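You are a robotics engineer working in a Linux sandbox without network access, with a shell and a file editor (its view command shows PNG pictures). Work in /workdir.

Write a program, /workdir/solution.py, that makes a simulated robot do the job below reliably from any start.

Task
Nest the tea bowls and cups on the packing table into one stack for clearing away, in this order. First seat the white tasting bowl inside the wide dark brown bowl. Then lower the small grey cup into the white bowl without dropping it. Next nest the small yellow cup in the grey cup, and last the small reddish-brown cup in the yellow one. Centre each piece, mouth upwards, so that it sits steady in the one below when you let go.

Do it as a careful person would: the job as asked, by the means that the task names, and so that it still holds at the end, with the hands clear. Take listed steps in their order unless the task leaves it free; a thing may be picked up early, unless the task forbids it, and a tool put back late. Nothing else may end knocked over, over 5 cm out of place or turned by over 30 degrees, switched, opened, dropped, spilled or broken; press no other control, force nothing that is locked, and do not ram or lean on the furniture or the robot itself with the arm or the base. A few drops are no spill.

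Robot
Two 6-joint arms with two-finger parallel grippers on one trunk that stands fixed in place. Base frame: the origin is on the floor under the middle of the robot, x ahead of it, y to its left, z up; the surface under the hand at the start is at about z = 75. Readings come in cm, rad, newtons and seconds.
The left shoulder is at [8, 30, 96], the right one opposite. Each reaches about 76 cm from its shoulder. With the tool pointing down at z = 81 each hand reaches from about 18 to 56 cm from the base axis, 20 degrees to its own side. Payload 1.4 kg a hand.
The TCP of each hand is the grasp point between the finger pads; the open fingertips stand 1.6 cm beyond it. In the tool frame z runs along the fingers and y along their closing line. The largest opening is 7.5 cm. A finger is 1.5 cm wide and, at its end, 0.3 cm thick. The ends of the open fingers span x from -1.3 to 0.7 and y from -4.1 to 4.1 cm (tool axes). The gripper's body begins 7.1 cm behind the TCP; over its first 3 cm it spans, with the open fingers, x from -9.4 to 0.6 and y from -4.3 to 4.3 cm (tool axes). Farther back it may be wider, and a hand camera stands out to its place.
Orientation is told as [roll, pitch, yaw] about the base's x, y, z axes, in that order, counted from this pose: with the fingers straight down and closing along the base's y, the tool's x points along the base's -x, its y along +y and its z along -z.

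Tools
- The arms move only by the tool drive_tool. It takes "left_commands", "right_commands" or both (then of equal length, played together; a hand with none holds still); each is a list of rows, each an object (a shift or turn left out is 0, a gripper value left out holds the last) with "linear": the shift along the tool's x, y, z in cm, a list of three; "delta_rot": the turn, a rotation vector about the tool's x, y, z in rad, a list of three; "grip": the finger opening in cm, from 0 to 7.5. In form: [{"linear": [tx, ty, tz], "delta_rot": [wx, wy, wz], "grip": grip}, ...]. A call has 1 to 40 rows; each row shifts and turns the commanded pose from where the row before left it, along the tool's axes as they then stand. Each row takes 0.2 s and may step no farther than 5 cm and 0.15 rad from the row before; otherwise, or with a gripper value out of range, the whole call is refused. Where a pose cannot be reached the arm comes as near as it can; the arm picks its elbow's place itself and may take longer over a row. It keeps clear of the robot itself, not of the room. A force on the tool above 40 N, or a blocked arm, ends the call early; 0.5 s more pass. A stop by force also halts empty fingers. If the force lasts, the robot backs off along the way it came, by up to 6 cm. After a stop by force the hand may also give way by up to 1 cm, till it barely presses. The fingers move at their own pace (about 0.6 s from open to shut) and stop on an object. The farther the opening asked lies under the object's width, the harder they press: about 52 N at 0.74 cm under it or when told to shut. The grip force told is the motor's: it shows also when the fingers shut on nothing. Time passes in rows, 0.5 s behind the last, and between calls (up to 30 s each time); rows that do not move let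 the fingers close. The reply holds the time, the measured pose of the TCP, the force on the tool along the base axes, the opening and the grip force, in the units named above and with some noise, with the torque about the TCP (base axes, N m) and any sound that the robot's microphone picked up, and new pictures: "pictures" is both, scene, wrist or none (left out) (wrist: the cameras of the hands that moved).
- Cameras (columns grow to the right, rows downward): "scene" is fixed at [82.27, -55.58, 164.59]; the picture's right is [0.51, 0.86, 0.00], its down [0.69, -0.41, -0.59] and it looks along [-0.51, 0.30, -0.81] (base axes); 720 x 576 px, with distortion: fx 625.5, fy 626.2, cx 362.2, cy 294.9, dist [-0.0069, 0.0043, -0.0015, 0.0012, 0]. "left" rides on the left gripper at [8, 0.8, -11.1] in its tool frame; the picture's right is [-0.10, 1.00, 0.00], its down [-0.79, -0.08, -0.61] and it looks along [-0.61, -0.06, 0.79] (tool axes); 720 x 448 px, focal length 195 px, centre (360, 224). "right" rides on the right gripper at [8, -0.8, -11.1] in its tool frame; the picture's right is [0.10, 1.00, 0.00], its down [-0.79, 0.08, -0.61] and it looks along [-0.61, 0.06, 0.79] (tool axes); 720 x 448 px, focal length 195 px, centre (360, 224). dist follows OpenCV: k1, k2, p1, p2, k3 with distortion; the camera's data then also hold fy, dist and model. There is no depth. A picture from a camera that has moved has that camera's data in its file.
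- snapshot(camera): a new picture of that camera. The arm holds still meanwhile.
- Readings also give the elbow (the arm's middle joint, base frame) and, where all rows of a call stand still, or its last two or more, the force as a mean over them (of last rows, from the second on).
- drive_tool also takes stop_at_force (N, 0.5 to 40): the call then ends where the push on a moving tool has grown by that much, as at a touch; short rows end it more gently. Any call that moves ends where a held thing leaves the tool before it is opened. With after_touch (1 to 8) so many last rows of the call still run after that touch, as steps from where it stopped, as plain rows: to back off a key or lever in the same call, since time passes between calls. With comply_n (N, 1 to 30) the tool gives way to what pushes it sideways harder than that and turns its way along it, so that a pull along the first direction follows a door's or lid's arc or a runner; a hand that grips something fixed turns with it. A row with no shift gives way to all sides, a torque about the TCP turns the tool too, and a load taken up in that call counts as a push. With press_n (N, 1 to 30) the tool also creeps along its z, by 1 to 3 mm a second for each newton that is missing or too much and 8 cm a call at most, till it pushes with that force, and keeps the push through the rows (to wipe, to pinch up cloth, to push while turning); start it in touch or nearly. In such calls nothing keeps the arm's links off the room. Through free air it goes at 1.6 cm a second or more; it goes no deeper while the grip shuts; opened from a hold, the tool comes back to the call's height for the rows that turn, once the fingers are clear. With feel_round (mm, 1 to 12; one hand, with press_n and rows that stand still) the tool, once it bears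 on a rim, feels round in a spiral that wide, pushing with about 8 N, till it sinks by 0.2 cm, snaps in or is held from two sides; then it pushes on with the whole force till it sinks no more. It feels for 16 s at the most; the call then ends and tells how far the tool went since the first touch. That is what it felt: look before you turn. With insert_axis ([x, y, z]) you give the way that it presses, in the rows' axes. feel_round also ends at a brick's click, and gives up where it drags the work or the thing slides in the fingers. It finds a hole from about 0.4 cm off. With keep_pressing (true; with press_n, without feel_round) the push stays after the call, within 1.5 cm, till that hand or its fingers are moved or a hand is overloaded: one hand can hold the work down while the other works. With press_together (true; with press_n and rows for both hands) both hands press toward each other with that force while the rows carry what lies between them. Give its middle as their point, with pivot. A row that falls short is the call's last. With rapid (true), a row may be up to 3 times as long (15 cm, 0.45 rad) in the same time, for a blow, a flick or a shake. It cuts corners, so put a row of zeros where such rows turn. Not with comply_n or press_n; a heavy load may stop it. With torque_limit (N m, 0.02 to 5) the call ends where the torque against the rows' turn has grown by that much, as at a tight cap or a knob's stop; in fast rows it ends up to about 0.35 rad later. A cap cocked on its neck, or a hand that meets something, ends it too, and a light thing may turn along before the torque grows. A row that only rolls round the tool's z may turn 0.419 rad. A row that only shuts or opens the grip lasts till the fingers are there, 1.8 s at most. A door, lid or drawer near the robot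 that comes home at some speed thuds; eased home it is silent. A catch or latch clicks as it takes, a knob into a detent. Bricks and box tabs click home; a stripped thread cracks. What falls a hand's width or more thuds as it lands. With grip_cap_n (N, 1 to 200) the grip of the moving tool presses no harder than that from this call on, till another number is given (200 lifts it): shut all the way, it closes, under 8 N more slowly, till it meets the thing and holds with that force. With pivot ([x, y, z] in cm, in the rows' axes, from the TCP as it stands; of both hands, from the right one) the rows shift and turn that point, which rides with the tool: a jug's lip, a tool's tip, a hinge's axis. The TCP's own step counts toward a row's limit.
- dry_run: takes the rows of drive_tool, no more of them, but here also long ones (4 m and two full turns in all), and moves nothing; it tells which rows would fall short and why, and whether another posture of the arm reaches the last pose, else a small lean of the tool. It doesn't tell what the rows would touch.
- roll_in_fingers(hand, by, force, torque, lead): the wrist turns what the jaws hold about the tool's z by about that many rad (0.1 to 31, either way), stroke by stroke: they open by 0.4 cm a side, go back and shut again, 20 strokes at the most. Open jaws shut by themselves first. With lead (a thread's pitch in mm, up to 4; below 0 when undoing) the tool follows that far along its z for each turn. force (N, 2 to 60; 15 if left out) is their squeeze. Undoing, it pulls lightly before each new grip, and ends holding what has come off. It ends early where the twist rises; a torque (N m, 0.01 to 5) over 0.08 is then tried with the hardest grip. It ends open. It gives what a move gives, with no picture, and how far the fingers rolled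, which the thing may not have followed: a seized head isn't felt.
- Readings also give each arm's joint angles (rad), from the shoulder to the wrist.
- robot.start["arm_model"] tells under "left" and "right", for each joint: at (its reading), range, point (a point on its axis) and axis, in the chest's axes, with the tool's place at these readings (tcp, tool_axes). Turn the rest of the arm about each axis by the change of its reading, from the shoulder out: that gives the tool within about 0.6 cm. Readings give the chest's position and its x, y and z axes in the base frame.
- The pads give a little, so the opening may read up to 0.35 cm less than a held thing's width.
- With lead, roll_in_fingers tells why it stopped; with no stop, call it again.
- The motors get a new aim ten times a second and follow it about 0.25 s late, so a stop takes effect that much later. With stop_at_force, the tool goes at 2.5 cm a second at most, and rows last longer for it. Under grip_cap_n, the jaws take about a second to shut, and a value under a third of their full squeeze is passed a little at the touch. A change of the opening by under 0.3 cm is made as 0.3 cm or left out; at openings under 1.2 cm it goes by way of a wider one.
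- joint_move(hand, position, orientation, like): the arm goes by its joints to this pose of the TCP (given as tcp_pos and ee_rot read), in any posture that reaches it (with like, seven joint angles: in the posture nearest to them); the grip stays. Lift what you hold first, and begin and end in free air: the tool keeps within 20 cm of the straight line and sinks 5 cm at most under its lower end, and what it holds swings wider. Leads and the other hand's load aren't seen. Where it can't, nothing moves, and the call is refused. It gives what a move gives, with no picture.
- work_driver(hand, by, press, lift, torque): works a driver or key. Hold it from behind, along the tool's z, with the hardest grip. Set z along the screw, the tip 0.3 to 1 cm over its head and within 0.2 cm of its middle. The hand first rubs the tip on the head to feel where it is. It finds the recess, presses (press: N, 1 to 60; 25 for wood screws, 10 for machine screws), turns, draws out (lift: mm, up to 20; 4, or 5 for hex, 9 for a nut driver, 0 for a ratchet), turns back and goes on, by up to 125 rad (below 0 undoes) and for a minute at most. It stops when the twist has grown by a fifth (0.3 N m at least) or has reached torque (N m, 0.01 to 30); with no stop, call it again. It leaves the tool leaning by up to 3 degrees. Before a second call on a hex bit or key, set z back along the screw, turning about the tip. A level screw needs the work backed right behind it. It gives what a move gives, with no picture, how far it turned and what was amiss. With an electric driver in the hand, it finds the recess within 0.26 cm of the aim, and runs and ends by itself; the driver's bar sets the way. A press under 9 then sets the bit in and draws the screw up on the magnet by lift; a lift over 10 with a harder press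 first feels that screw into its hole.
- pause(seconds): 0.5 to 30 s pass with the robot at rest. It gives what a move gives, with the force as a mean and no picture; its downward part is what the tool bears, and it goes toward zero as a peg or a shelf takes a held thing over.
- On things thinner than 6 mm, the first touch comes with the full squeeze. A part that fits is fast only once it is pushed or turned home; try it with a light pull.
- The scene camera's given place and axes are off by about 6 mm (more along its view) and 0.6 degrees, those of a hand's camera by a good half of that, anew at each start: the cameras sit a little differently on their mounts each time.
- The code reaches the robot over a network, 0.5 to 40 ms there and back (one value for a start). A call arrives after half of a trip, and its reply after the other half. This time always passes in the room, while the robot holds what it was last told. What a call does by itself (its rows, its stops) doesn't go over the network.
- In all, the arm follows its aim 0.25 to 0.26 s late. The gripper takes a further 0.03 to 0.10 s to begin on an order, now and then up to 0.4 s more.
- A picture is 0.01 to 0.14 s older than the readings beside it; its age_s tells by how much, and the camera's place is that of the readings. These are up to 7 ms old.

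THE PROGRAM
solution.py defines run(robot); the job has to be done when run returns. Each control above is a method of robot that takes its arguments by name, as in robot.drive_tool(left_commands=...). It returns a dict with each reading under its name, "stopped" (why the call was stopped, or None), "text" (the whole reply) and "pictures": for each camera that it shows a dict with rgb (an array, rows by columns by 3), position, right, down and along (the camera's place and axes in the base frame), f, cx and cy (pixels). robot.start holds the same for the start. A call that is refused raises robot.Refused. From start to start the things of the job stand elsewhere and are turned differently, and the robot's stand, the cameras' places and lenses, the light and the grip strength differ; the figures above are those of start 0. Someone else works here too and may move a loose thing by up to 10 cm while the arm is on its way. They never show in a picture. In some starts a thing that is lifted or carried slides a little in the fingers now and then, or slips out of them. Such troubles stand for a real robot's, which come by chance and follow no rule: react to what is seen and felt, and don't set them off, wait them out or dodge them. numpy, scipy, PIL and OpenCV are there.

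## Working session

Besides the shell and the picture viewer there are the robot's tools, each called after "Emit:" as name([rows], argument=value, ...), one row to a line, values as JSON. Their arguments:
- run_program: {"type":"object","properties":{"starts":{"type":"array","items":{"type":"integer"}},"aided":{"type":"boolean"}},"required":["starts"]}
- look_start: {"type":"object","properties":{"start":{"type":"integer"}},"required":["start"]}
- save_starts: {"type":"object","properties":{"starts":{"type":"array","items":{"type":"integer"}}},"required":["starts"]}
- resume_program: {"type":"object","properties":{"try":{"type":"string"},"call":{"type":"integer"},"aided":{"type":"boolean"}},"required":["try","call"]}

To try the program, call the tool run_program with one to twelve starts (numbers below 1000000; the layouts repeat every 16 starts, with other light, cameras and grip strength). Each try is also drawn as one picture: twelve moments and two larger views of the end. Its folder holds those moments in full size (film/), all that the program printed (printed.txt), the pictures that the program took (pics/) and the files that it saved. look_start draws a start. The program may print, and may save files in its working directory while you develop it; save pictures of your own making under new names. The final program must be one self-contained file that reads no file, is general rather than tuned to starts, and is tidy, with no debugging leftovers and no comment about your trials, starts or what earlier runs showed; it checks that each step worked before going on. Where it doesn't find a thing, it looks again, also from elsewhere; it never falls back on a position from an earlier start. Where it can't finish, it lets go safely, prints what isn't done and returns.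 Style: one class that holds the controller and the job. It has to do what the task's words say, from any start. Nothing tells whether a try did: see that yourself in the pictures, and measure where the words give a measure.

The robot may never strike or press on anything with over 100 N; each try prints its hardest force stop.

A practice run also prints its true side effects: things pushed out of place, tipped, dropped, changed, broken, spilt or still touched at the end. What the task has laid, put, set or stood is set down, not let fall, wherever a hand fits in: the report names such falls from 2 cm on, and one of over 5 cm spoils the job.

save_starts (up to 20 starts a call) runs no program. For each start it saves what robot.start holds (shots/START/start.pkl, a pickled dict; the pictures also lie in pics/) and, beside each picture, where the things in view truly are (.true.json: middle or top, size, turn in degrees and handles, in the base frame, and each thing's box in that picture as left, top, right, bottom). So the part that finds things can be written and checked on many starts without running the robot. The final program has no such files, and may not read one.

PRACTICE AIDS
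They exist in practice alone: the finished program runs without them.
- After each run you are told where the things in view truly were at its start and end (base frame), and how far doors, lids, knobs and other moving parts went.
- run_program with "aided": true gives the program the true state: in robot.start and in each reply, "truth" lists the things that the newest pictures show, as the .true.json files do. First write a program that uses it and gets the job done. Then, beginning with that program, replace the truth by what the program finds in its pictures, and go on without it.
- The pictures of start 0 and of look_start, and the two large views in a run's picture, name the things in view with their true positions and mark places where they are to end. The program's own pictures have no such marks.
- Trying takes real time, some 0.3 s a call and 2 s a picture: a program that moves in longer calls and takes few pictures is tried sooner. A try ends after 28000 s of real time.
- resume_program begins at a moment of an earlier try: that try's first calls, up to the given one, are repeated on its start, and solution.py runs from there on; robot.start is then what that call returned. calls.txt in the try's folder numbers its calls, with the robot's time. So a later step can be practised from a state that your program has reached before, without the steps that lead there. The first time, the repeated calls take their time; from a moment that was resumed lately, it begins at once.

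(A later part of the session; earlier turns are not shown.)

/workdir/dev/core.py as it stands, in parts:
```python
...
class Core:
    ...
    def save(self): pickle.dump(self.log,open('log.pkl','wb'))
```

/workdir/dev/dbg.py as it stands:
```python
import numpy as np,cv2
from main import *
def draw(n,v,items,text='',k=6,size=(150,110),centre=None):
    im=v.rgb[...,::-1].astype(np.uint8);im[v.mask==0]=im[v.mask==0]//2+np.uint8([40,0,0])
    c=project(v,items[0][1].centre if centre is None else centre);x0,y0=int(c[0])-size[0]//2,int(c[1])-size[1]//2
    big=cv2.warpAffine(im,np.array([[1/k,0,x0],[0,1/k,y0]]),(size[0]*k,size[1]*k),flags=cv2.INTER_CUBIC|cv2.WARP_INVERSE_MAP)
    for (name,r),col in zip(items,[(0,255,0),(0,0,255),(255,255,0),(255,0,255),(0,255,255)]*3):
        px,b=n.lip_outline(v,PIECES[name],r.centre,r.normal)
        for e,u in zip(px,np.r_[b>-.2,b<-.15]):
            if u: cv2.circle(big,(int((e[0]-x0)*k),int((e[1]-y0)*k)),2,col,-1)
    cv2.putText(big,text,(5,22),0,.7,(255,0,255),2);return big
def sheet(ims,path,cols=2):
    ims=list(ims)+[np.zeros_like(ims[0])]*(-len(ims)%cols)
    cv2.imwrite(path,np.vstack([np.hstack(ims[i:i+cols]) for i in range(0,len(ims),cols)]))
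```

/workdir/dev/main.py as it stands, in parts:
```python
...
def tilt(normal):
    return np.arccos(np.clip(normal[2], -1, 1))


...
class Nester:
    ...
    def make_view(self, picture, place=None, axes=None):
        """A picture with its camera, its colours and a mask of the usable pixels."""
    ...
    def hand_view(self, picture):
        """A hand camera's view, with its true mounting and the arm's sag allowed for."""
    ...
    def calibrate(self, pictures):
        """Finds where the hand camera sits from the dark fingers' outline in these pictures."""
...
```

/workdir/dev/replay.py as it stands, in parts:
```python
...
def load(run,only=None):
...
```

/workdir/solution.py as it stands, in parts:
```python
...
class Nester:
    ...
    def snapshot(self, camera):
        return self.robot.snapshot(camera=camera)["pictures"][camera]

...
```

View /workdir/runs/021_start58203/film.png

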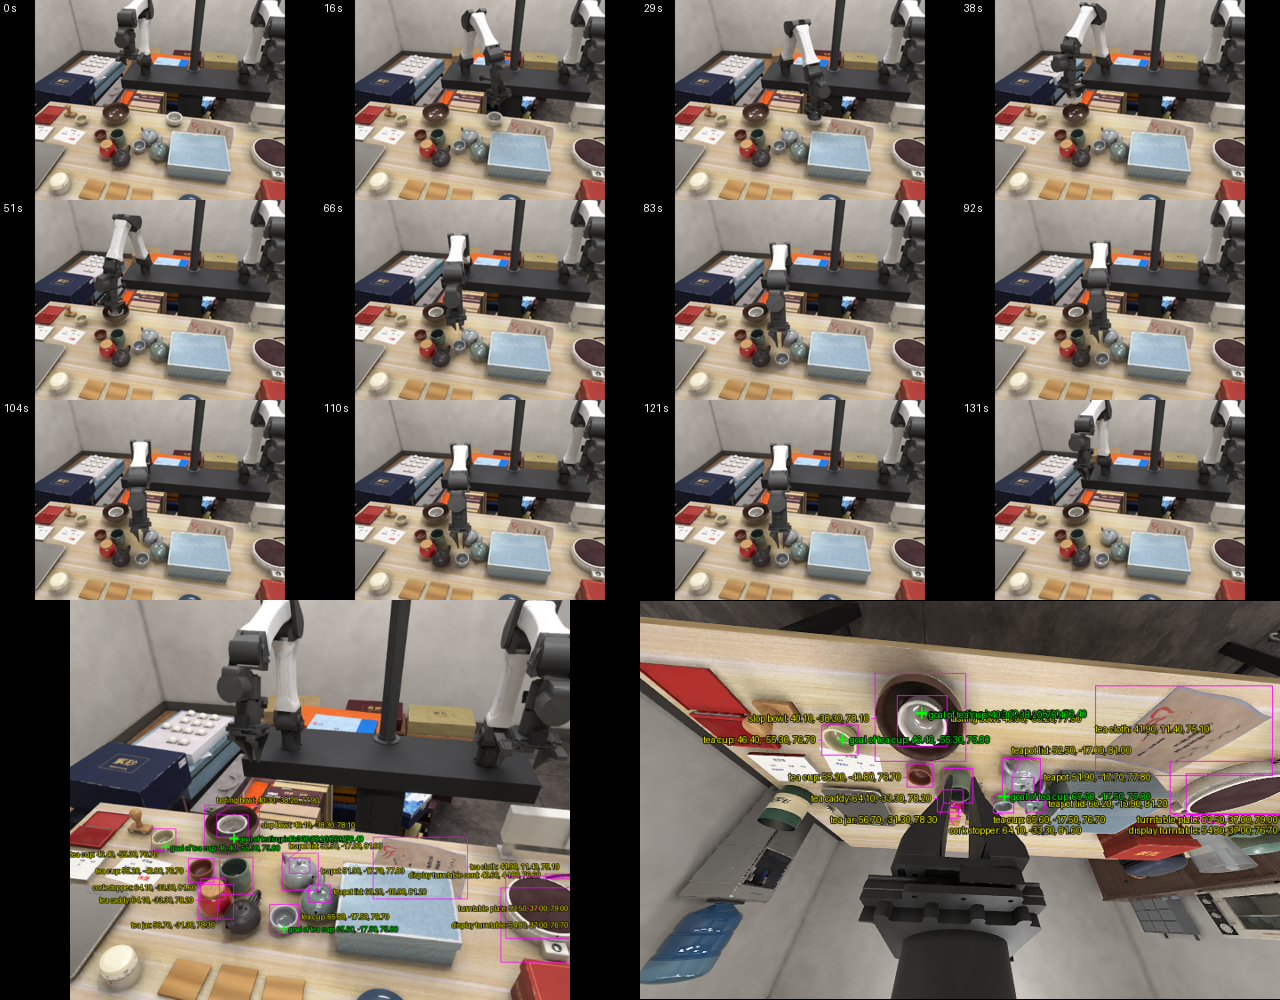

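```bash
cd /workdir; sed -n 30,80p runs/021_start58203/calls.txt | cut -c1-160 | paste - - - - ; ls runs/021_start58203/pics/*.png | xargs -n1 basename | tr '\n' ' '; echo; cat dev/trace.py; sed -n 1,60p dev/replay.py
```

```text
30 60.2 s drive_tool	31 60.2 s snapshot	32 66.4 s drive_tool	33 66.5 s snapshot
34 69.4 s drive_tool	35 69.4 s snapshot	36 73.2 s drive_tool	37 73.2 s snapshot
38 76.2 s drive_tool	39 78.0 s drive_tool	40 78.0 s snapshot	41 82.5 s drive_tool
42 82.5 s snapshot	43 84.5 s snapshot	44 85.5 s snapshot	45 89.1 s drive_tool
46 89.1 s snapshot	47 92.0 s drive_tool	48 94.8 s drive_tool	49 94.8 s snapshot
50 96.5 s snapshot	51 97.6 s snapshot	52 101.2 s drive_tool	53 101.2 s snapshot
54 103.9 s drive_tool	55 106.7 s drive_tool	56 106.7 s snapshot	57 108.6 s snapshot
58 109.6 s snapshot	59 113.3 s drive_tool	60 113.3 s snapshot	61 115.8 s drive_tool
62 118.6 s drive_tool	63 118.6 s snapshot	64 120.0 s snapshot	65 121.2 s snapshot
66 130.5 s drive_tool	67 131.2 s drive_tool		
000_left.png 000_right.png 000_scene.png 003_right.png 005_right.png 007_right.png 010_right.png 012_right.png 021_right.png 023_right.png 026_right.png 028_right.png 039_right.png 042_right.png 044_right.png 047_right.png 050_right.png 053_right.png 054_right.png 055_scene.png 057_right.png 061_right.png 062_right.png 063_scene.png 065_right.png 069_right.png 070_right.png 071_scene.png 073_right.png 077_right.png 078_right.png 079_scene.png 


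# ---- DEV TRACE ----
import pickle
np.set_printoptions(precision=2, suppress=True, linewidth=200)
LOG=[]
def P(*a): LOG.append(' '.join(str(x) for x in a))
class Traced(Nester):
    def __init__(s, robot):
        s.moves=[]; s.t=0; s.F=None; s.log=[]; s.truth=None; s.last_rims=[]; super().__init__(robot)
    def read(s, r):
        super().read(r); s.t=r['clock']; s.F=np.array(r['right_contact_force'])
        if r.get('stopped'): P('   !!STOPPED', r['stopped'])
        for k in r:
            if 'sound' in k or 'reach' in k or 'heard' in k: P('   !!',k,r[k])
    def snapshot(s, camera):
        r=s.robot.snapshot(camera=camera); s.truth=r.get('truth')
        if s.truth: P('   TRUE',[(t['name'][:5],t['centre'],t['tilt']) for t in s.truth if t['name'] in('slop bowl','tasting bowl','tea cup')])
        p=r['pictures'][camera]
        if camera=='right' and hasattr(s,'mount_told'):
            d=np.linalg.norm(p['position']-s.tool@s.mount_told-s.tcp)
            if d>.1: P('   !!DRIFT',round(d,2))
        return p
    def drive(s, rows):
        ok=super().drive(rows)
        P(f'  t={s.t:.1f} n={len(rows)} pt={s.in_room(s.carried()[0])} lag={s.tcp-s.aim[0]} lean={np.degrees(tilt(-(s.sag_at(s.tcp)@s.tool)[:,2])):.0f} F={s.F} op={s.opening}')
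        return ok
    def move(s, target, direction=UP, *a, **k):
        p0=s.in_room(s.carried()[0]); ok=super().move(target,direction,*a,**k)
        if not ok: P('   !!MOVE FAILED',target)
        P('      move',target-p0,'err',s.in_room(s.carried()[0])-target,'tilt',np.degrees((s.sag_at(s.tcp)@s.tool@s.carried()[1]-direction)[:2]).round(1)); return ok
    def set_grip(s, o, *a, **k):
        super().set_grip(o,*a,**k); P(f'  t={s.t:.1f} grip {o} -> {s.opening} pt={s.in_room(s.carried()[0])}')
    def set_down(s, seat):
        r=super().set_down(seat); P('SETDOWN',r,s.load and s.in_room(s.load.centre)-seat,'F',s.F); return r
    def calibrate(s, p):
        r=super().calibrate(p); P('mount',s.mount-s.mount_told,r); return r
    def measure_load(s,view):
        s.quiet=True; c,nn=s.load.centre,s.load.normal; super().measure_load(view); s.quiet=False
        dc,dn=s.load.centre-c,np.degrees(np.linalg.norm(s.load.normal-nn))
        P('   load',s.load.name,s.load.centre,'d',dc,round(dn,1),'!!SLIDE' if np.linalg.norm(dc)>.4 or dn>6 else '','!!UNSEEN' if s.load.centre is c else '')
    quiet=False
    def rate(s,*a):
        r=super().rate(*a); s.last_rims.append(r); return r
    def detect(s, view, name, centre, doubt, normal=UP):
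        s.last_rims=[]
        rim=super().detect(view,name,centre,doubt,normal)
        if s.quiet: return rim
        if hasattr(view,'tcp') or s.t>0:
            v={k:x for k,x in vars(view).items() if k not in('lab','tone','rgb')}; v['mask']=cv2.imencode('.png',view.mask)[1]
            if not hasattr(view,'png'): view.png=cv2.imencode('.png',view.rgb.astype(np.uint8))[1]
            v['rgb']=view.png; v['nested']=list(s.nested)
            s.log.append((s.t,v,name,centre,doubt,normal,rim and dict(vars(rim)),s.truth))
        if rim:
            h=f' tool={view.tool.T@(rim.centre-view.tcp)} tn={view.tool.T@rim.normal}' if hasattr(view,'tcp') and s.load and s.load.name==name else ''
            P(f'   #{len(s.log)-1} see {name} {rim.centre} d={rim.centre-centre if doubt[0]<9 else ""} n={np.degrees(rim.normal[:2]).round(1)} q={rim.quality:.2f} seen={rim.seen:.2f}{h} sag={np.degrees(s.sag[:2]).round(1)}')
        else: P(f'   #{len(s.log)-1} NONE {name} {centre} {doubt}',[(round(float(r.match),2),round(float(r.quality),2),round(float(r.seen),2)) for r in s.last_rims][:4])
        return rim
    def pick(s, *a): P('PICK',a); return super().pick(*a)
    def place(s, *a): P('PLACE',a); return super().place(*a)
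    def seated(s, name):
        r=super().seated(name); P('SEATED',name,r)
        if SCENE_TEST:
            keep=dict(s.rims); s.nested.append(name); ok=s.sweep(s.scene_view(s.snapshot('scene')),BOWL); s.nested.pop()
            P('SCENE',ok,s.rims[BOWL].centre-keep[BOWL].centre); s.rims=keep
        return r
SCENE_TEST=False
def run(robot):
    s=Traced(robot)
    try: s.run()
    finally:
        pickle.dump(s.log,open('log.pkl','wb')); open('trace.txt','w').write('\n'.join(LOG))
import sys,pickle,glob
sys.path.insert(0,'dev')
from dbg import *
from types import SimpleNamespace as NS
np.set_printoptions(precision=2,suppress=True,linewidth=200)
class N(Nester):
    def __init__(s): s.nested=[BOWL]; s.last_rims=[]
    def rate(s,*a):
        r=super().rate(*a); s.last_rims.append(r); return r
    def detect(s,*a):
        s.last_rims=[]; return super().detect(*a)
n=N()
def load(run,only=None):
    for k,(t,v,name,centre,doubt,normal,rim,truth) in enumerate(pickle.load(open(f'runs/{run}/log.pkl','rb'))):
        if only is not None and k not in only: continue
        rgb=cv2.imdecode(v['rgb'],-1);pic=dict(rgb=rgb,f=v['focal'][0],fy=v['focal'][1],cx=v['middle'][0],cy=v['middle'][1],dist=v['dist'])
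        w=n.make_view(pic,v['place'],v['axes']);w.mask=cv2.imdecode(v['mask'],-1)
        if 'tcp' in v: w.tcp,w.tool=v['tcp'],v['tool']
        n.nested=v.get('nested',[BOWL])
        t0=w.tone[100,100].copy();n.balance(w);w.table=t0-w.tone[100,100]
        yield k,t,w,name,centre,doubt,normal,rim and NS(**rim),truth
```

```bash
cd /workdir; python3 - <<'EOF'
from PIL import Image, ImageDraw
import glob
d='runs/021_start58203/pics/'
ks=('042','044','047','050','053','057')
ims=[Image.open(d+f'{k}_right.png').crop((240,130,480,330)).resize((480,400),Image.BICUBIC) for k in ks]
S=Image.new('RGB',(1440,800))
for i,im in enumerate(ims):
    ImageDraw.Draw(im).text((5,5),ks[i],fill='yellow'); S.paste(im,((i%3)*480,(i//3)*400))
S.save('tmp/s.png')
EOF
cat dev/main.py dev/trace.py > solution.py
```

```text
(no output)
```

View /workdir/tmp/s.png

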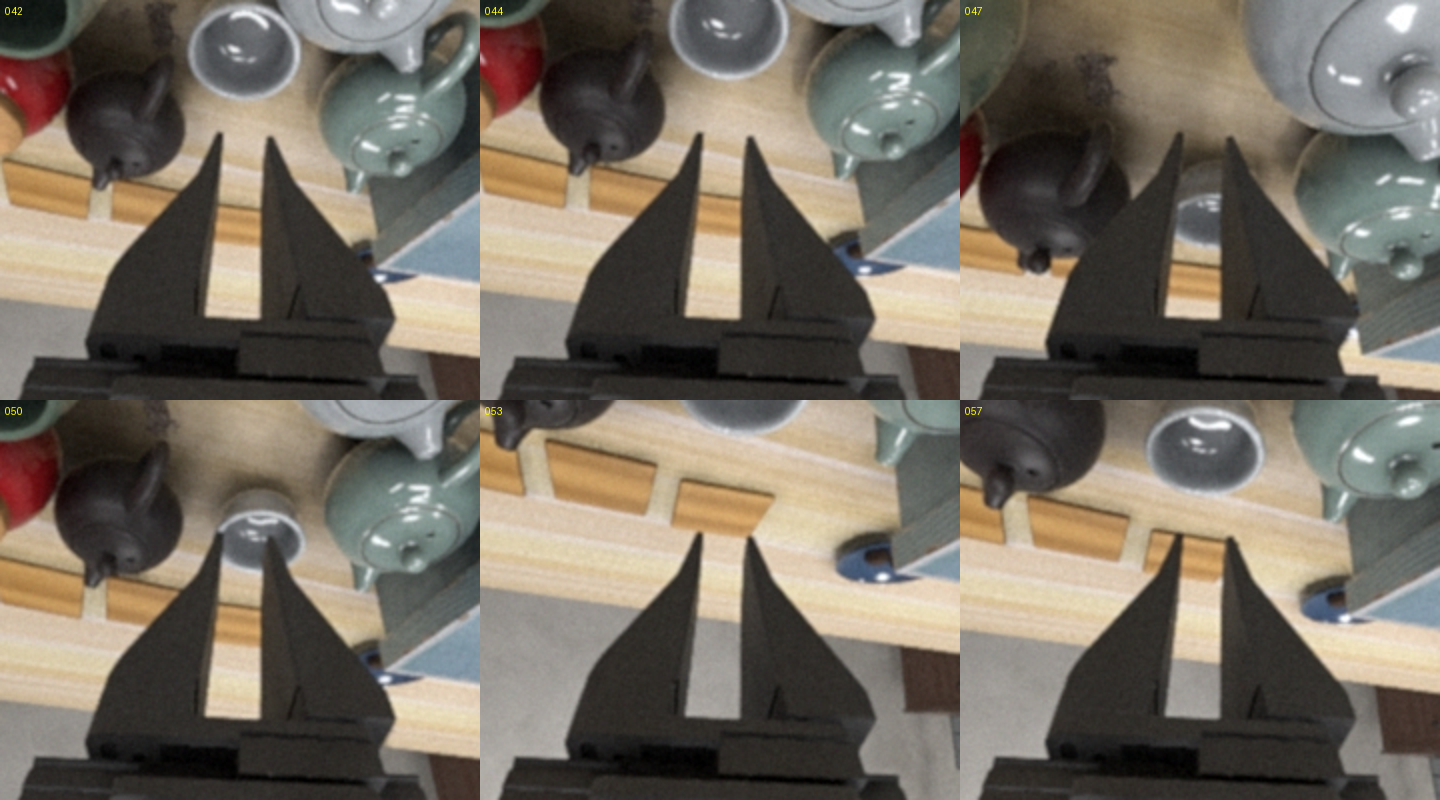

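Emit:
run_program(starts=[58203,47012], aided=true)

```text
start 58203: the program ran to its end; ended at 202 s after 102 calls; force stops 0; side effects: none; picture: runs/022_start58203/film.png
truly, at the start (base frame, cm): tasting bowl middle [38.0, -7.1, 77.3], turned 113.0 degrees; slop bowl middle [40.1, -38.3, 78.1], turned 75.0 degrees; tea cup middle [58.8, -20.6, 76.7], turned 90.0 degrees; tea cup middle [46.4, -55.3, 76.7], turned -58.0 degrees; tea cup middle [55.2, -40.8, 76.7], turned -157.0 degrees; display turntable plug middle [37.0, 49.0, 85.0], turned 90.0 degrees; display turntable cord middle [40.6, 44.8, 76.6]; turntable plate middle [53.5, 37.0, 79.0], turned to -0.0 degrees (shut 0.0, open 360.0); tea cloth middle [41.9, 11.4, 75.1], its own corners [[48.0, -0.8, 75.1], [51.4, 20.6, 75.1], [36.4, 23.2, 75.1], [33.0, 1.8, 75.2]], 100% lying open; display turntable middle [54.8, 37.0, 76.7], turned 90.0 degrees; teapot lid middle [52.5, -17.0, 81.0], turned 122.0 degrees; teapot middle [51.9, -17.7, 77.8], turned 52.0 degrees; turntable key middle [63.0, 37.0, 77.5], slid to -0.0 (shut 0.0, open 0.2); tea jar middle [56.7, -31.3, 78.3], turned 90.0 degrees; worn gift box lid middle [60.7, 5.3, 82.0], turned 92.0 degrees; rubber stamp middle [42.0, -65.0, 78.9], turned 90.0 degrees
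truly, at the end (base frame, cm): tasting bowl middle [40.3, -38.3, 77.9], turned 62.0 degrees; slop bowl middle [40.1, -38.3, 78.1], turned 75.0 degrees; tea cup middle [40.1, -38.2, 77.8], turned 60.0 degrees; tea cup middle [40.2, -38.2, 79.8], turned -37.0 degrees; tea cup middle [40.1, -38.1, 81.7], turned -157.0 degrees; display turntable plug middle [37.0, 49.0, 85.0], turned 90.0 degrees; teapot lid middle [52.5, -17.0, 81.0], turned 122.0 degrees; display turntable cord middle [40.6, 44.8, 76.6]; tea jar middle [56.7, -31.3, 78.3], turned 90.0 degrees; teapot middle [51.9, -17.7, 77.8], turned 52.0 degrees; turntable plate middle [53.5, 37.0, 79.0], turned to -0.0 degrees (shut 0.0, open 360.0); tea cloth middle [41.9, 11.4, 75.1], its own corners [[48.0, -0.8, 75.1], [51.4, 20.6, 75.1], [36.4, 23.2, 75.1], [33.0, 1.8, 75.2]], 100% lying open; cork stopper middle [64.1, -33.3, 81.6], turned 90.0 degrees; display turntable middle [54.8, 37.0, 76.7], turned 90.0 degrees; tea caddy middle [64.1, -33.3, 78.2], turned 90.0 degrees; clay teapot lid middle [66.9, -26.2, 80.7], turned 90.0 degrees
truly, parts that move: turntable plate turns from 0 (shut) to 360 (open) degrees: -0 at the start, -0 to -0 on the way, -0 at the end; turntable key slides from 0 (shut) to 2 (open) mm: -0 at the start, -0 to -0 on the way, -0 at the end; ink pad lid turns from 0 (shut) to 180 (open) degrees: 180 at the start, 180 to 180 on the way, 180 at the end; dial turns from 0 (shut) to 355 (open) degrees: 0 at the start, 0 to 0 on the way, 0 at the end
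The white bowl is 0.1 cm off centre, +0.1 cm above its seat and tilted by 0 degrees.
The grey cup is 0.1 cm off centre, -0.2 cm above its seat and tilted by 1 degrees.
The yellow cup is 0.1 cm off centre, +0.0 cm above its seat and tilted by 5 degrees.
The reddish-brown cup is 0.2 cm off centre, +0.1 cm above its seat and tilted by 1 degrees.
The stack is complete.

start 47012: the program ran to its end; ended at 239 s after 132 calls; force stops 0; side effects: none; picture: runs/022_start47012/film.png
truly, at the start (base frame, cm): tasting bowl middle [38.2, -14.4, 77.3], turned 26.0 degrees; slop bowl middle [39.0, -38.8, 78.1], turned -3.0 degrees; tea cup middle [58.8, -25.6, 76.7], turned 90.0 degrees; tea cup middle [39.7, -55.8, 76.7], turned 152.0 degrees; tea cup middle [55.5, -49.5, 76.7], turned -55.0 degrees; display turntable plug middle [37.0, 44.0, 85.0], turned 90.0 degrees; display turntable cord middle [40.6, 39.8, 76.6]; turntable plate middle [53.5, 32.0, 79.0], turned to -0.0 degrees (shut 0.0, open 360.0); display turntable middle [54.8, 32.0, 76.7], turned 90.0 degrees; teapot lid middle [52.5, -22.0, 81.0], turned 122.0 degrees; teapot middle [51.9, -22.7, 77.8], turned 52.0 degrees; tea cloth middle [41.9, 6.4, 75.1], its own corners [[48.0, -5.8, 75.1], [51.4, 15.6, 75.1], [36.4, 18.2, 75.1], [33.0, -3.2, 75.2]], 100% lying open; tea jar middle [56.7, -36.3, 78.3], turned 90.0 degrees; turntable key middle [63.0, 32.0, 77.5], slid to -0.0 (shut 0.0, open 0.2); kettle base plug middle [37.0, 66.0, 85.0], turned 90.0 degrees; cork stopper middle [64.1, -38.3, 81.6], turned 90.0 degrees
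truly, at the end (base frame, cm): tasting bowl middle [43.0, -44.4, 77.9], turned -22.0 degrees; slop bowl middle [42.8, -44.4, 78.1], turned -5.0 degrees; tea cup middle [43.1, -44.4, 77.8], turned 65.0 degrees; tea cup middle [43.0, -44.4, 79.8], turned 163.0 degrees; tea cup middle [43.2, -44.4, 81.8], turned -54.0 degrees; display turntable plug middle [37.0, 44.0, 85.0], turned 90.0 degrees; teapot lid middle [52.5, -22.0, 81.0], turned 122.0 degrees; display turntable cord middle [40.6, 39.8, 76.6]; teapot middle [51.9, -22.7, 77.8], turned 52.0 degrees; tea jar middle [56.7, -36.3, 78.3], turned 90.0 degrees; turntable plate middle [53.5, 32.0, 79.0], turned to -0.0 degrees (shut 0.0, open 360.0); display turntable middle [54.8, 32.0, 76.7], turned 90.0 degrees; cork stopper middle [64.1, -38.3, 81.6], turned 90.0 degrees; teapot lid middle [60.2, -15.9, 81.2], turned 162.0 degrees; teapot middle [59.2, -16.0, 77.9], turned 3.0 degrees; tea cloth middle [41.9, 6.4, 75.1], its own corners [[48.0, -5.8, 75.1], [51.4, 15.6, 75.1], [36.4, 18.2, 75.1], [33.0, -3.2, 75.2]], 100% lying open
truly, parts that move: turntable plate turns from 0 (shut) to 360 (open) degrees: -0 at the start, -0 to -0 on the way, -0 at the end; turntable key slides from 0 (shut) to 2 (open) mm: -0 at the start, -0 to -0 on the way, -0 at the end; ink pad lid turns from 0 (shut) to 180 (open) degrees: 180 at the start, 180 to 180 on the way, 180 at the end; dial turns from 0 (shut) to 355 (open) degrees: 0 at the start, 0 to 0 on the way, 0 at the end
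The white bowl is 0.3 cm off centre, -0.2 cm above its seat and tilted by 1 degrees.
The grey cup is 0.3 cm off centre, -0.1 cm above its seat and tilted by 1 degrees.
The yellow cup is 0.1 cm off centre, +0.1 cm above its seat and tilted by 3 degrees.
The reddish-brown cup is 0.1 cm off centre, +0.2 cm above its seat and tilted by 2 degrees.
The stack is complete.
```

```bash
cd /workdir; cat runs/021_start58203/pics/053_right.json; echo; cat dev/dbg.py; grep -n "grey" runs/022_start58203/trace.txt | head -20;  python3 - <<'EOF'
from PIL import Image, ImageDraw
d='runs/021_start58203/pics/'
ks=('053_right','055_scene','057_right','061_right')
S=Image.new('RGB',(1440,1024))
for i,k in enumerate(ks):
    im=Image.open(d+k+'.png'); ImageDraw.Draw(im).text((5,5),k,fill='yellow'); S.paste(im,((i%2)*720,(i//2)*576))
S.save('tmp/s.png')
EOF
```

```text
{"position": [52.89, -21.26, 91.78], "right": [-0.2799, 0.9598, -0.021], "down": [0.2777, 0.1019, 0.9552], "along": [0.919, 0.2616, -0.295], "f": 194.6, "cx": 360.0, "cy": 224.0, "age_s": 0.052}
import numpy as np,cv2
from main import *
def draw(n,v,items,text='',k=6,size=(150,110),centre=None):
    im=v.rgb[...,::-1].astype(np.uint8);im[v.mask==0]=im[v.mask==0]//2+np.uint8([40,0,0])
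    c=project(v,items[0][1].centre if centre is None else centre);x0,y0=int(c[0])-size[0]//2,int(c[1])-size[1]//2
    big=cv2.warpAffine(im,np.array([[1/k,0,x0],[0,1/k,y0]]),(size[0]*k,size[1]*k),flags=cv2.INTER_CUBIC|cv2.WARP_INVERSE_MAP)
    for (name,r),col in zip(items,[(0,255,0),(0,0,255),(255,255,0),(255,0,255),(0,255,255)]*3):
        px,b=n.lip_outline(v,PIECES[name],r.centre,r.normal)
        for e,u in zip(px,np.r_[b>-.2,b<-.15]):
            if u: cv2.circle(big,(int((e[0]-x0)*k),int((e[1]-y0)*k)),2,col,-1)
    cv2.putText(big,text,(5,22),0,.7,(255,0,255),2);return big
def sheet(ims,path,cols=2):
    ims=list(ims)+[np.zeros_like(ims[0])]*(-len(ims)%cols)
    cv2.imwrite(path,np.vstack([np.hstack(ims[i:i+cols]) for i in range(0,len(ims),cols)]))
3:   #-1 see grey [ 57.39 -20.81  78.31] d= n=[1.5 0.4] q=0.94 seen=1.00 sag=[0. 0.]
68:PICK ('grey',)
72:   #9 see grey [ 59.02 -20.42  78.2 ] d=[1.63 0.38 0.02] n=[-0.1 -0.1] q=0.78 seen=1.00 sag=[-1.9  1.3]
76:   #10 see grey [ 58.99 -20.49  78.27] d=[-0.   -0.04  0.08] n=[-0.2 -0.1] q=0.81 seen=1.00 sag=[-2.1  1.5]
80:   #11 see grey [ 59.01 -20.47  78.22] d=[ 0.04  0.03 -0.05] n=[-0.  0.] q=0.54 seen=0.79 sag=[-2.1  1.6]
86:PLACE ('grey',)
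92:   load grey [-0.45  0.03  0.27] d [ 0.07 -0.02 -0.04] 0.4  
98:   load grey [-0.45  0.04  0.19] d [ 0.    0.01 -0.08] 1.6  
103:   load grey [-0.43  0.02  0.17] d [ 0.02 -0.02 -0.01] 0.8  
119:   #17 see grey [ 40.31 -38.52  79.15] d=[-0.09  0.01 -0.15] n=[-0.9 -0.3] q=0.83 seen=1.00 sag=[-1.9  1.1]
120:SEATED grey True
145:   #22 see grey [ 40.37 -38.32  79.15] d=[ 0.02  0.   -0.01] n=[-1.3 -0.1] q=0.80 seen=0.80 sag=[-1.9  1.4]
```

View /workdir/tmp/s.png

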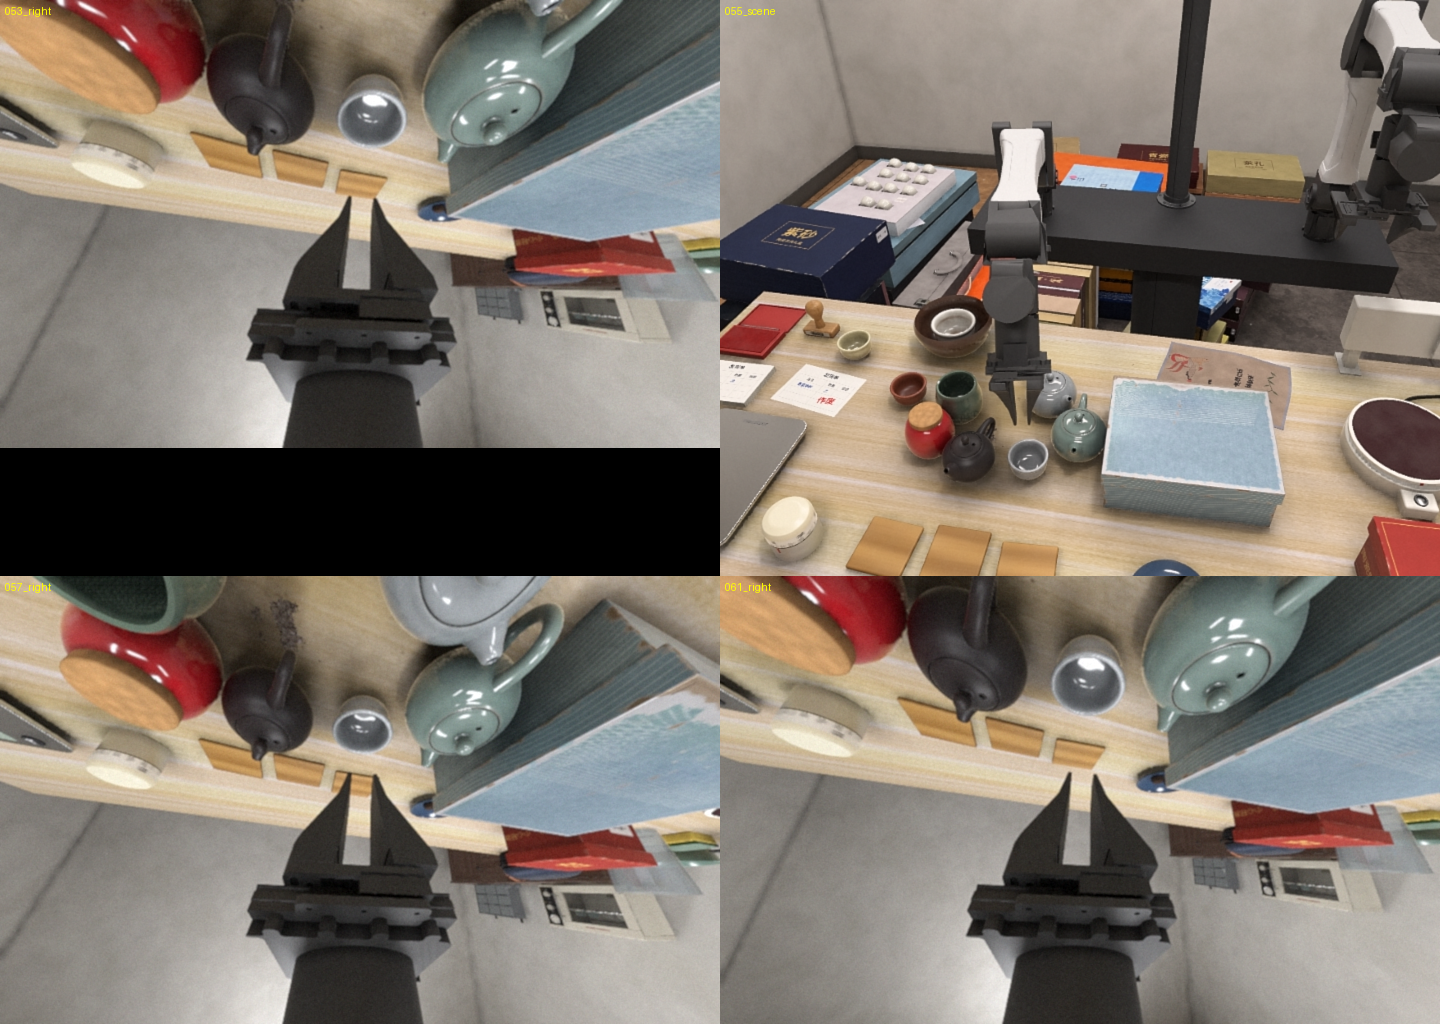

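```bash
cd /workdir; cat > dev/offl.py <<'EOF'
import sys,json,glob,pickle
sys.path.insert(0,'dev')
from dbg import *
from PIL import Image
from types import SimpleNamespace as NS
np.set_printoptions(precision=2,suppress=True,linewidth=200)
def pic(path):
    p=json.load(open(path+'.json')); p['rgb']=np.array(Image.open(path+'.png').convert('RGB'))
    for k in('position','right','down','along'): p[k]=np.array(p[k])
    return p
class N(Nester):
    def rate(s,*a):
        r=super().rate(*a); s.last_rims.append(r); return r
    def detect(s,*a):
        s.last_rims=[]; return super().detect(*a)
def make(run,start):
    st=pickle.load(open(f'shots/{start}/start.pkl','rb'))
    n=N(NS(start=st)); d=f'runs/{run}/pics/'
    R=sorted(glob.glob(d+'*_right.png'))
    n.calibrate([pic(r[:-4]) for r in R[:3]])
    return n,d
EOF
ls shots | tail -3
```

```text
7
8
9
```

Emit:
save_starts(starts=[58203,47012])

```text
shots/58203: start.pkl, pics/000_scene.true.json, pics/000_right.true.json, pics/000_left.true.json
shots/47012: start.pkl, pics/000_scene.true.json, pics/000_right.true.json, pics/000_left.true.json
```

```bash
cd /workdir; cat > tmp/a.py <<'EOF'
import sys; sys.path.insert(0,'dev')
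from offl import *
n,d=make('021_start58203',58203)
n.sag=np.radians([-2.1,1.5,0]); n.opening=1.6; n.nested=['brown','white']
for k in ('039','042','044','047','050','053','057','061','065','069'):
    p=pic(d+k+'_right'); v=n.hand_view(p); raw=n.make_view(p)
    r=n.detect(v,'grey',np.array([65.6,-17.5,78.2]) if k>'045' else np.array([58.8,-20.6,78.2]),(5,.5,.012))
    print(k,'lean',np.degrees(tilt(-v.tool[:,2])).round(),'table',(raw.tone-v.tone)[100,100],r and r.centre,[(round(float(r.match),2),round(float(r.quality),2),round(float(r.seen),2)) for r in n.last_rims][:4])
EOF
python3 tmp/a.py
```

```text
039 lean 17.0 table [ 5.33  0.08 -0.18] [ 60.06 -21.3   77.78] [(0.62, 0.61, 1.0), (0.24, 0.06, 1.0), (0.62, 0.61, 1.0), (0.28, 0.1, 1.0)]
042 lean 17.0 table [ 5.15  0.1  -0.17] [ 58.99 -20.49  78.18] [(0.79, 0.78, 1.0), (0.12, -0.01, 1.0), (0.79, 0.77, 1.0), (0.17, 0.12, 1.0)]
044 lean 18.0 table [ 5.13  0.1  -0.16] [ 59.01 -20.49  78.25] [(0.77, 0.76, 1.0), (0.13, 0.02, 1.0), (0.77, 0.76, 1.0), (0.1, -0.02, 1.0)]
047 lean 17.0 table [ 4.98  0.1  -0.17] None [(0.67, 0.0, 0.22), (0.42, 0.39, 0.27), (0.41, 0.37, 0.28), (0.42, 0.39, 0.27)]
050 lean 17.0 table [ 5.1   0.1  -0.17] [ 66.01 -17.69  78.28] [(0.83, 0.81, 0.61), (0.27, 0.14, 0.65), (0.83, 0.81, 0.62), (0.23, 0.07, 0.56)]
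053 lean 34.0 table [ 4.91 -0.1  -0.05] None [(0.56, -0.38, 1.0), (0.12, -1.78, 1.0), (0.65, -0.26, 1.0), (0.23, -0.86, 1.0)]
057 lean 28.0 table [ 4.92  0.09 -0.15] [ 66.58 -17.1   77.61] [(0.71, 0.7, 1.0), (0.28, 0.23, 1.0), (0.72, 0.71, 1.0), (0.19, 0.03, 1.0)]
061 lean 35.0 table [ 4.9  -0.12 -0.04] None [(0.61, -0.44, 1.0), (0.17, -1.18, 1.0), (0.61, -0.45, 1.0), (0.43, -0.67, 1.0)]
065 lean 28.0 table [ 5.01  0.09 -0.14] [ 66.61 -17.37  77.63] [(0.73, 0.72, 1.0), (0.2, 0.11, 1.0), (0.78, 0.77, 1.0), (0.21, 0.05, 1.0)]
069 lean 35.0 table [ 4.93 -0.12 -0.04] None [(0.6, -0.45, 1.0), (0.22, -1.04, 1.0), (0.61, -0.44, 1.0), (0.44, -0.65, 1.0)]
```

```bash
cd /workdir; sed -n 28,100p runs/021_start47012/calls.txt | cut -c1-160 | sed 's/drive_tool/d/;s/snapshot/SNAP/' | paste -s | fold -w 200; ls runs/021_start47012/pics/*.png | xargs -n1 basename | tr '\n' ' '; python3 - <<'EOF'
from PIL import Image, ImageDraw
import glob
d='runs/021_start47012/pics/'
ks=[f for f in sorted(glob.glob(d+'*_right.png')) if '038'<f[len(d):]<'125'][:16]
S=Image.new('RGB',(1600,1320))
for i,k in enumerate(ks):
    im=Image.open(k).crop((260,100,460,265)).resize((400,330),Image.BICUBIC)
    ImageDraw.Draw(im).text((5,5),k[len(d):],fill='yellow'); S.paste(im,((i%4)*400,(i//4)*330))
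S.save('tmp/s.png')
EOF
```

```text
28 56.3 s d	29 57.2 s d	30 58.1 s d	31 59.3 s d	32 62.4 s d	33 63.9 s d	34 63.9 s SNAP	35 71.2 s d	36 71.2 s SNAP	37 74.8 s d	38 74.8 s SNAP	39 77.3 s d	40 82.8 
s d	41 86.7 s d	42 95.3 s d	43 98.0 s d	44 98.0 s SNAP	45 101.8 s d	46 101.8 s SNAP	47 105.2 s d	48 105.2 s SNAP	49 108.2 s d	50 109.1 s d	51 110.0 s d	52 110.9 s d	
53 111.8 s d	54 112.7 s d	55 113.9 s d	56 117.0 s d	57 119.0 s d	58 119.0 s SNAP	59 121.3 s d	60 121.3 s SNAP	61 124.9 s d	62 124.9 s SNAP	63 127.7 s d	64 133.2 s d	65 136.6
 s d	66 138.5 s d	67 138.5 s SNAP	68 142.4 s d	69 142.4 s SNAP	70 145.3 s d	71 145.4 s SNAP	72 148.4 s d	73 149.3 s d	74 150.2 s d	75 151.1 s d	76 152.0 s d	77 152.9 s d	
78 154.0 s d	79 157.2 s d	80 159.1 s d	81 159.1 s SNAP	82 162.8 s d	83 162.8 s SNAP	84 166.0 s d	85 166.0 s SNAP	86 168.7 s d	87 174.2 s d	88 177.5 s d	89 181.3 s d	90 181.3
 s SNAP	91 185.3 s d	92 185.3 s SNAP	93 188.4 s d	94 189.3 s d	95 190.2 s d	96 191.1 s d	97 192.0 s d	98 192.9 s d	99 194.1 s d	100 196.8 s d
000_left.png 000_right.png 000_scene.png 003_right.png 005_right.png 007_right.png 010_right.png 013_right.png 016_right.png 018_right.png 026_right.png 028_right.png 031_right.png 043_right.png 046_right.png 048_right.png 057_right.png 060_right.png 062_right.png 074_right.png 077_right.png 079_right.png 086_right.png 088_right.png 091_right.png 102_right.png 105_right.png 107_right.png 113_right.png 116_right.png 127_right.png 129_right.png 132_right.png 140_right.png 143_right.png 154_right.png 
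```

View /workdir/tmp/s.png

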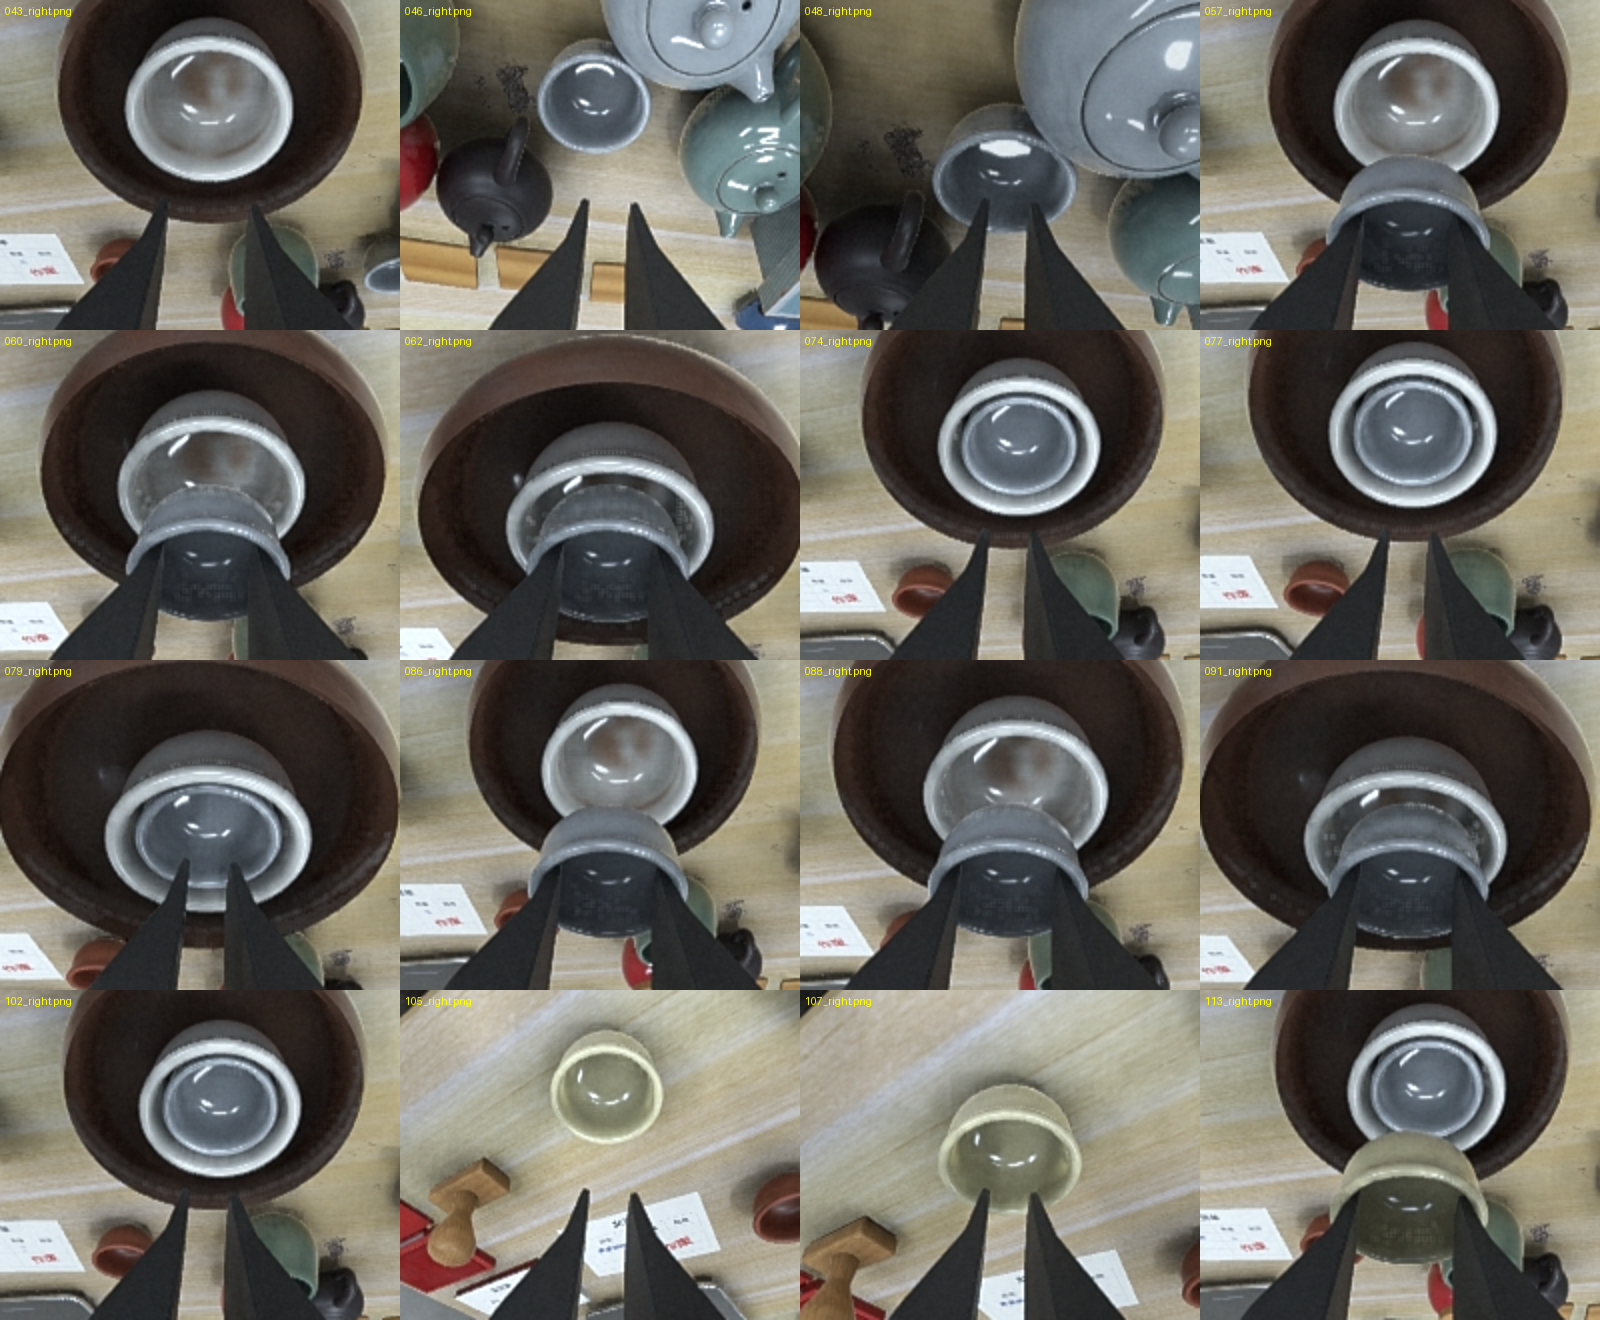

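```bash
cd /workdir; cat > dev/peek.py <<'EOF'
import numpy as np
def run(robot):
    r=robot.snapshot(camera='right')
    print('tcp',r['right_tcp_pos'],r['right_ee_rot'],'F',r['right_contact_force'],r['right_opening'],r['right_joint angles'])
    print([(t['name'][:5],t['centre'],t['tilt']) for t in r['truth'] if t['name'] in('slop bowl','tasting bowl','tea cup')])
EOF
cp dev/peek.py solution.py
```

```text
(no output)
```

Emit:
resume_program(try="021_start47012", call=49, aided=true)

```text
start 47012: the program crashed; ended at 108 s after 1 calls; force stops 0; side effects: grey cup is still touched; picture: runs/024_start47012/film.png
truly, at the start (base frame, cm): tasting bowl middle [38.2, -14.4, 77.3], turned 26.0 degrees; slop bowl middle [39.0, -38.8, 78.1], turned -3.0 degrees; tea cup middle [58.8, -25.6, 76.7], turned 90.0 degrees; tea cup middle [39.7, -55.8, 76.7], turned 152.0 degrees; tea cup middle [55.5, -49.5, 76.7], turned -55.0 degrees; display turntable plug middle [37.0, 44.0, 85.0], turned 90.0 degrees; display turntable cord middle [40.6, 39.8, 76.6]; turntable plate middle [53.5, 32.0, 79.0], turned to -0.0 degrees (shut 0.0, open 360.0); display turntable middle [54.8, 32.0, 76.7], turned 90.0 degrees; teapot lid middle [52.5, -22.0, 81.0], turned 122.0 degrees; teapot middle [51.9, -22.7, 77.8], turned 52.0 degrees; tea cloth middle [41.9, 6.4, 75.1], its own corners [[48.0, -5.8, 75.1], [51.4, 15.6, 75.1], [36.4, 18.2, 75.1], [33.0, -3.2, 75.2]], 100% lying open; tea jar middle [56.7, -36.3, 78.3], turned 90.0 degrees; turntable key middle [63.0, 32.0, 77.5], slid to -0.0 (shut 0.0, open 0.2); kettle base plug middle [37.0, 66.0, 85.0], turned 90.0 degrees; cork stopper middle [64.1, -38.3, 81.6], turned 90.0 degrees
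truly, at the end (base frame, cm): tasting bowl middle [39.3, -38.8, 77.9], turned 4.0 degrees; slop bowl middle [39.0, -38.8, 78.1], turned -3.0 degrees; tea cup middle [39.4, -38.9, 78.3], turned 71.0 degrees; tea cup middle [39.7, -55.8, 76.7], turned 152.0 degrees; tea cup middle [55.5, -49.5, 76.7], turned -55.0 degrees; tea jar middle [56.7, -36.3, 78.3], turned 90.0 degrees; teapot middle [51.9, -22.7, 77.8], turned 51.0 degrees; teapot lid middle [52.5, -22.0, 81.0], turned 122.0 degrees; display turntable plug middle [37.0, 44.0, 85.0], turned 90.0 degrees; tea caddy middle [64.1, -38.3, 78.2], turned 90.0 degrees; cork stopper middle [64.1, -38.3, 81.6], turned 90.0 degrees; display turntable cord middle [40.6, 39.8, 76.6]; clay teapot middle [65.9, -31.0, 77.7], turned -16.0 degrees; clay teapot lid middle [66.9, -31.2, 80.7], turned 90.0 degrees; old order slip middle [56.0, -62.5, 75.0], its own corners [[59.6, -69.5, 75.0], [61.4, -56.7, 75.0], [52.5, -55.4, 75.0], [50.7, -68.3, 75.0]], 100% lying open; teapot middle [59.2, -16.0, 77.9], turned 3.0 degrees
truly, parts that move: turntable plate turns from 0 (shut) to 360 (open) degrees: -0 at the start, -0 to -0 on the way, -0 at the end; turntable key slides from 0 (shut) to 2 (open) mm: -0 at the start, -0 to -0 on the way, -0 at the end
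Traceback (most recent call last):
  File "solution.py", line 4, in run
    print('tcp',r['right_tcp_pos'],r['right_ee_rot'],'F',r['right_contact_force'],r['right_opening'],r['right_joint angles'])
                ~^^^^^^^^^^^^^^^^^
KeyError: 'right_tcp_pos'
```

```bash
cd /workdir; cat > dev/peek.py <<'EOF'
import numpy as np
def run(robot):
    r=robot.start
    print('tcp',r['right_tcp_pos'],r['right_ee_rot'],'F',r['right_contact_force'],r['right_opening'],r['right_joint angles'])
    r=robot.snapshot(camera='right')
    print([(t['name'][:5],t['centre'],t['tilt']) for t in r['truth'] if t['name'] in('slop bowl','tasting bowl','tea cup')])
EOF
cp dev/peek.py solution.py
```

```text
(no output)
```

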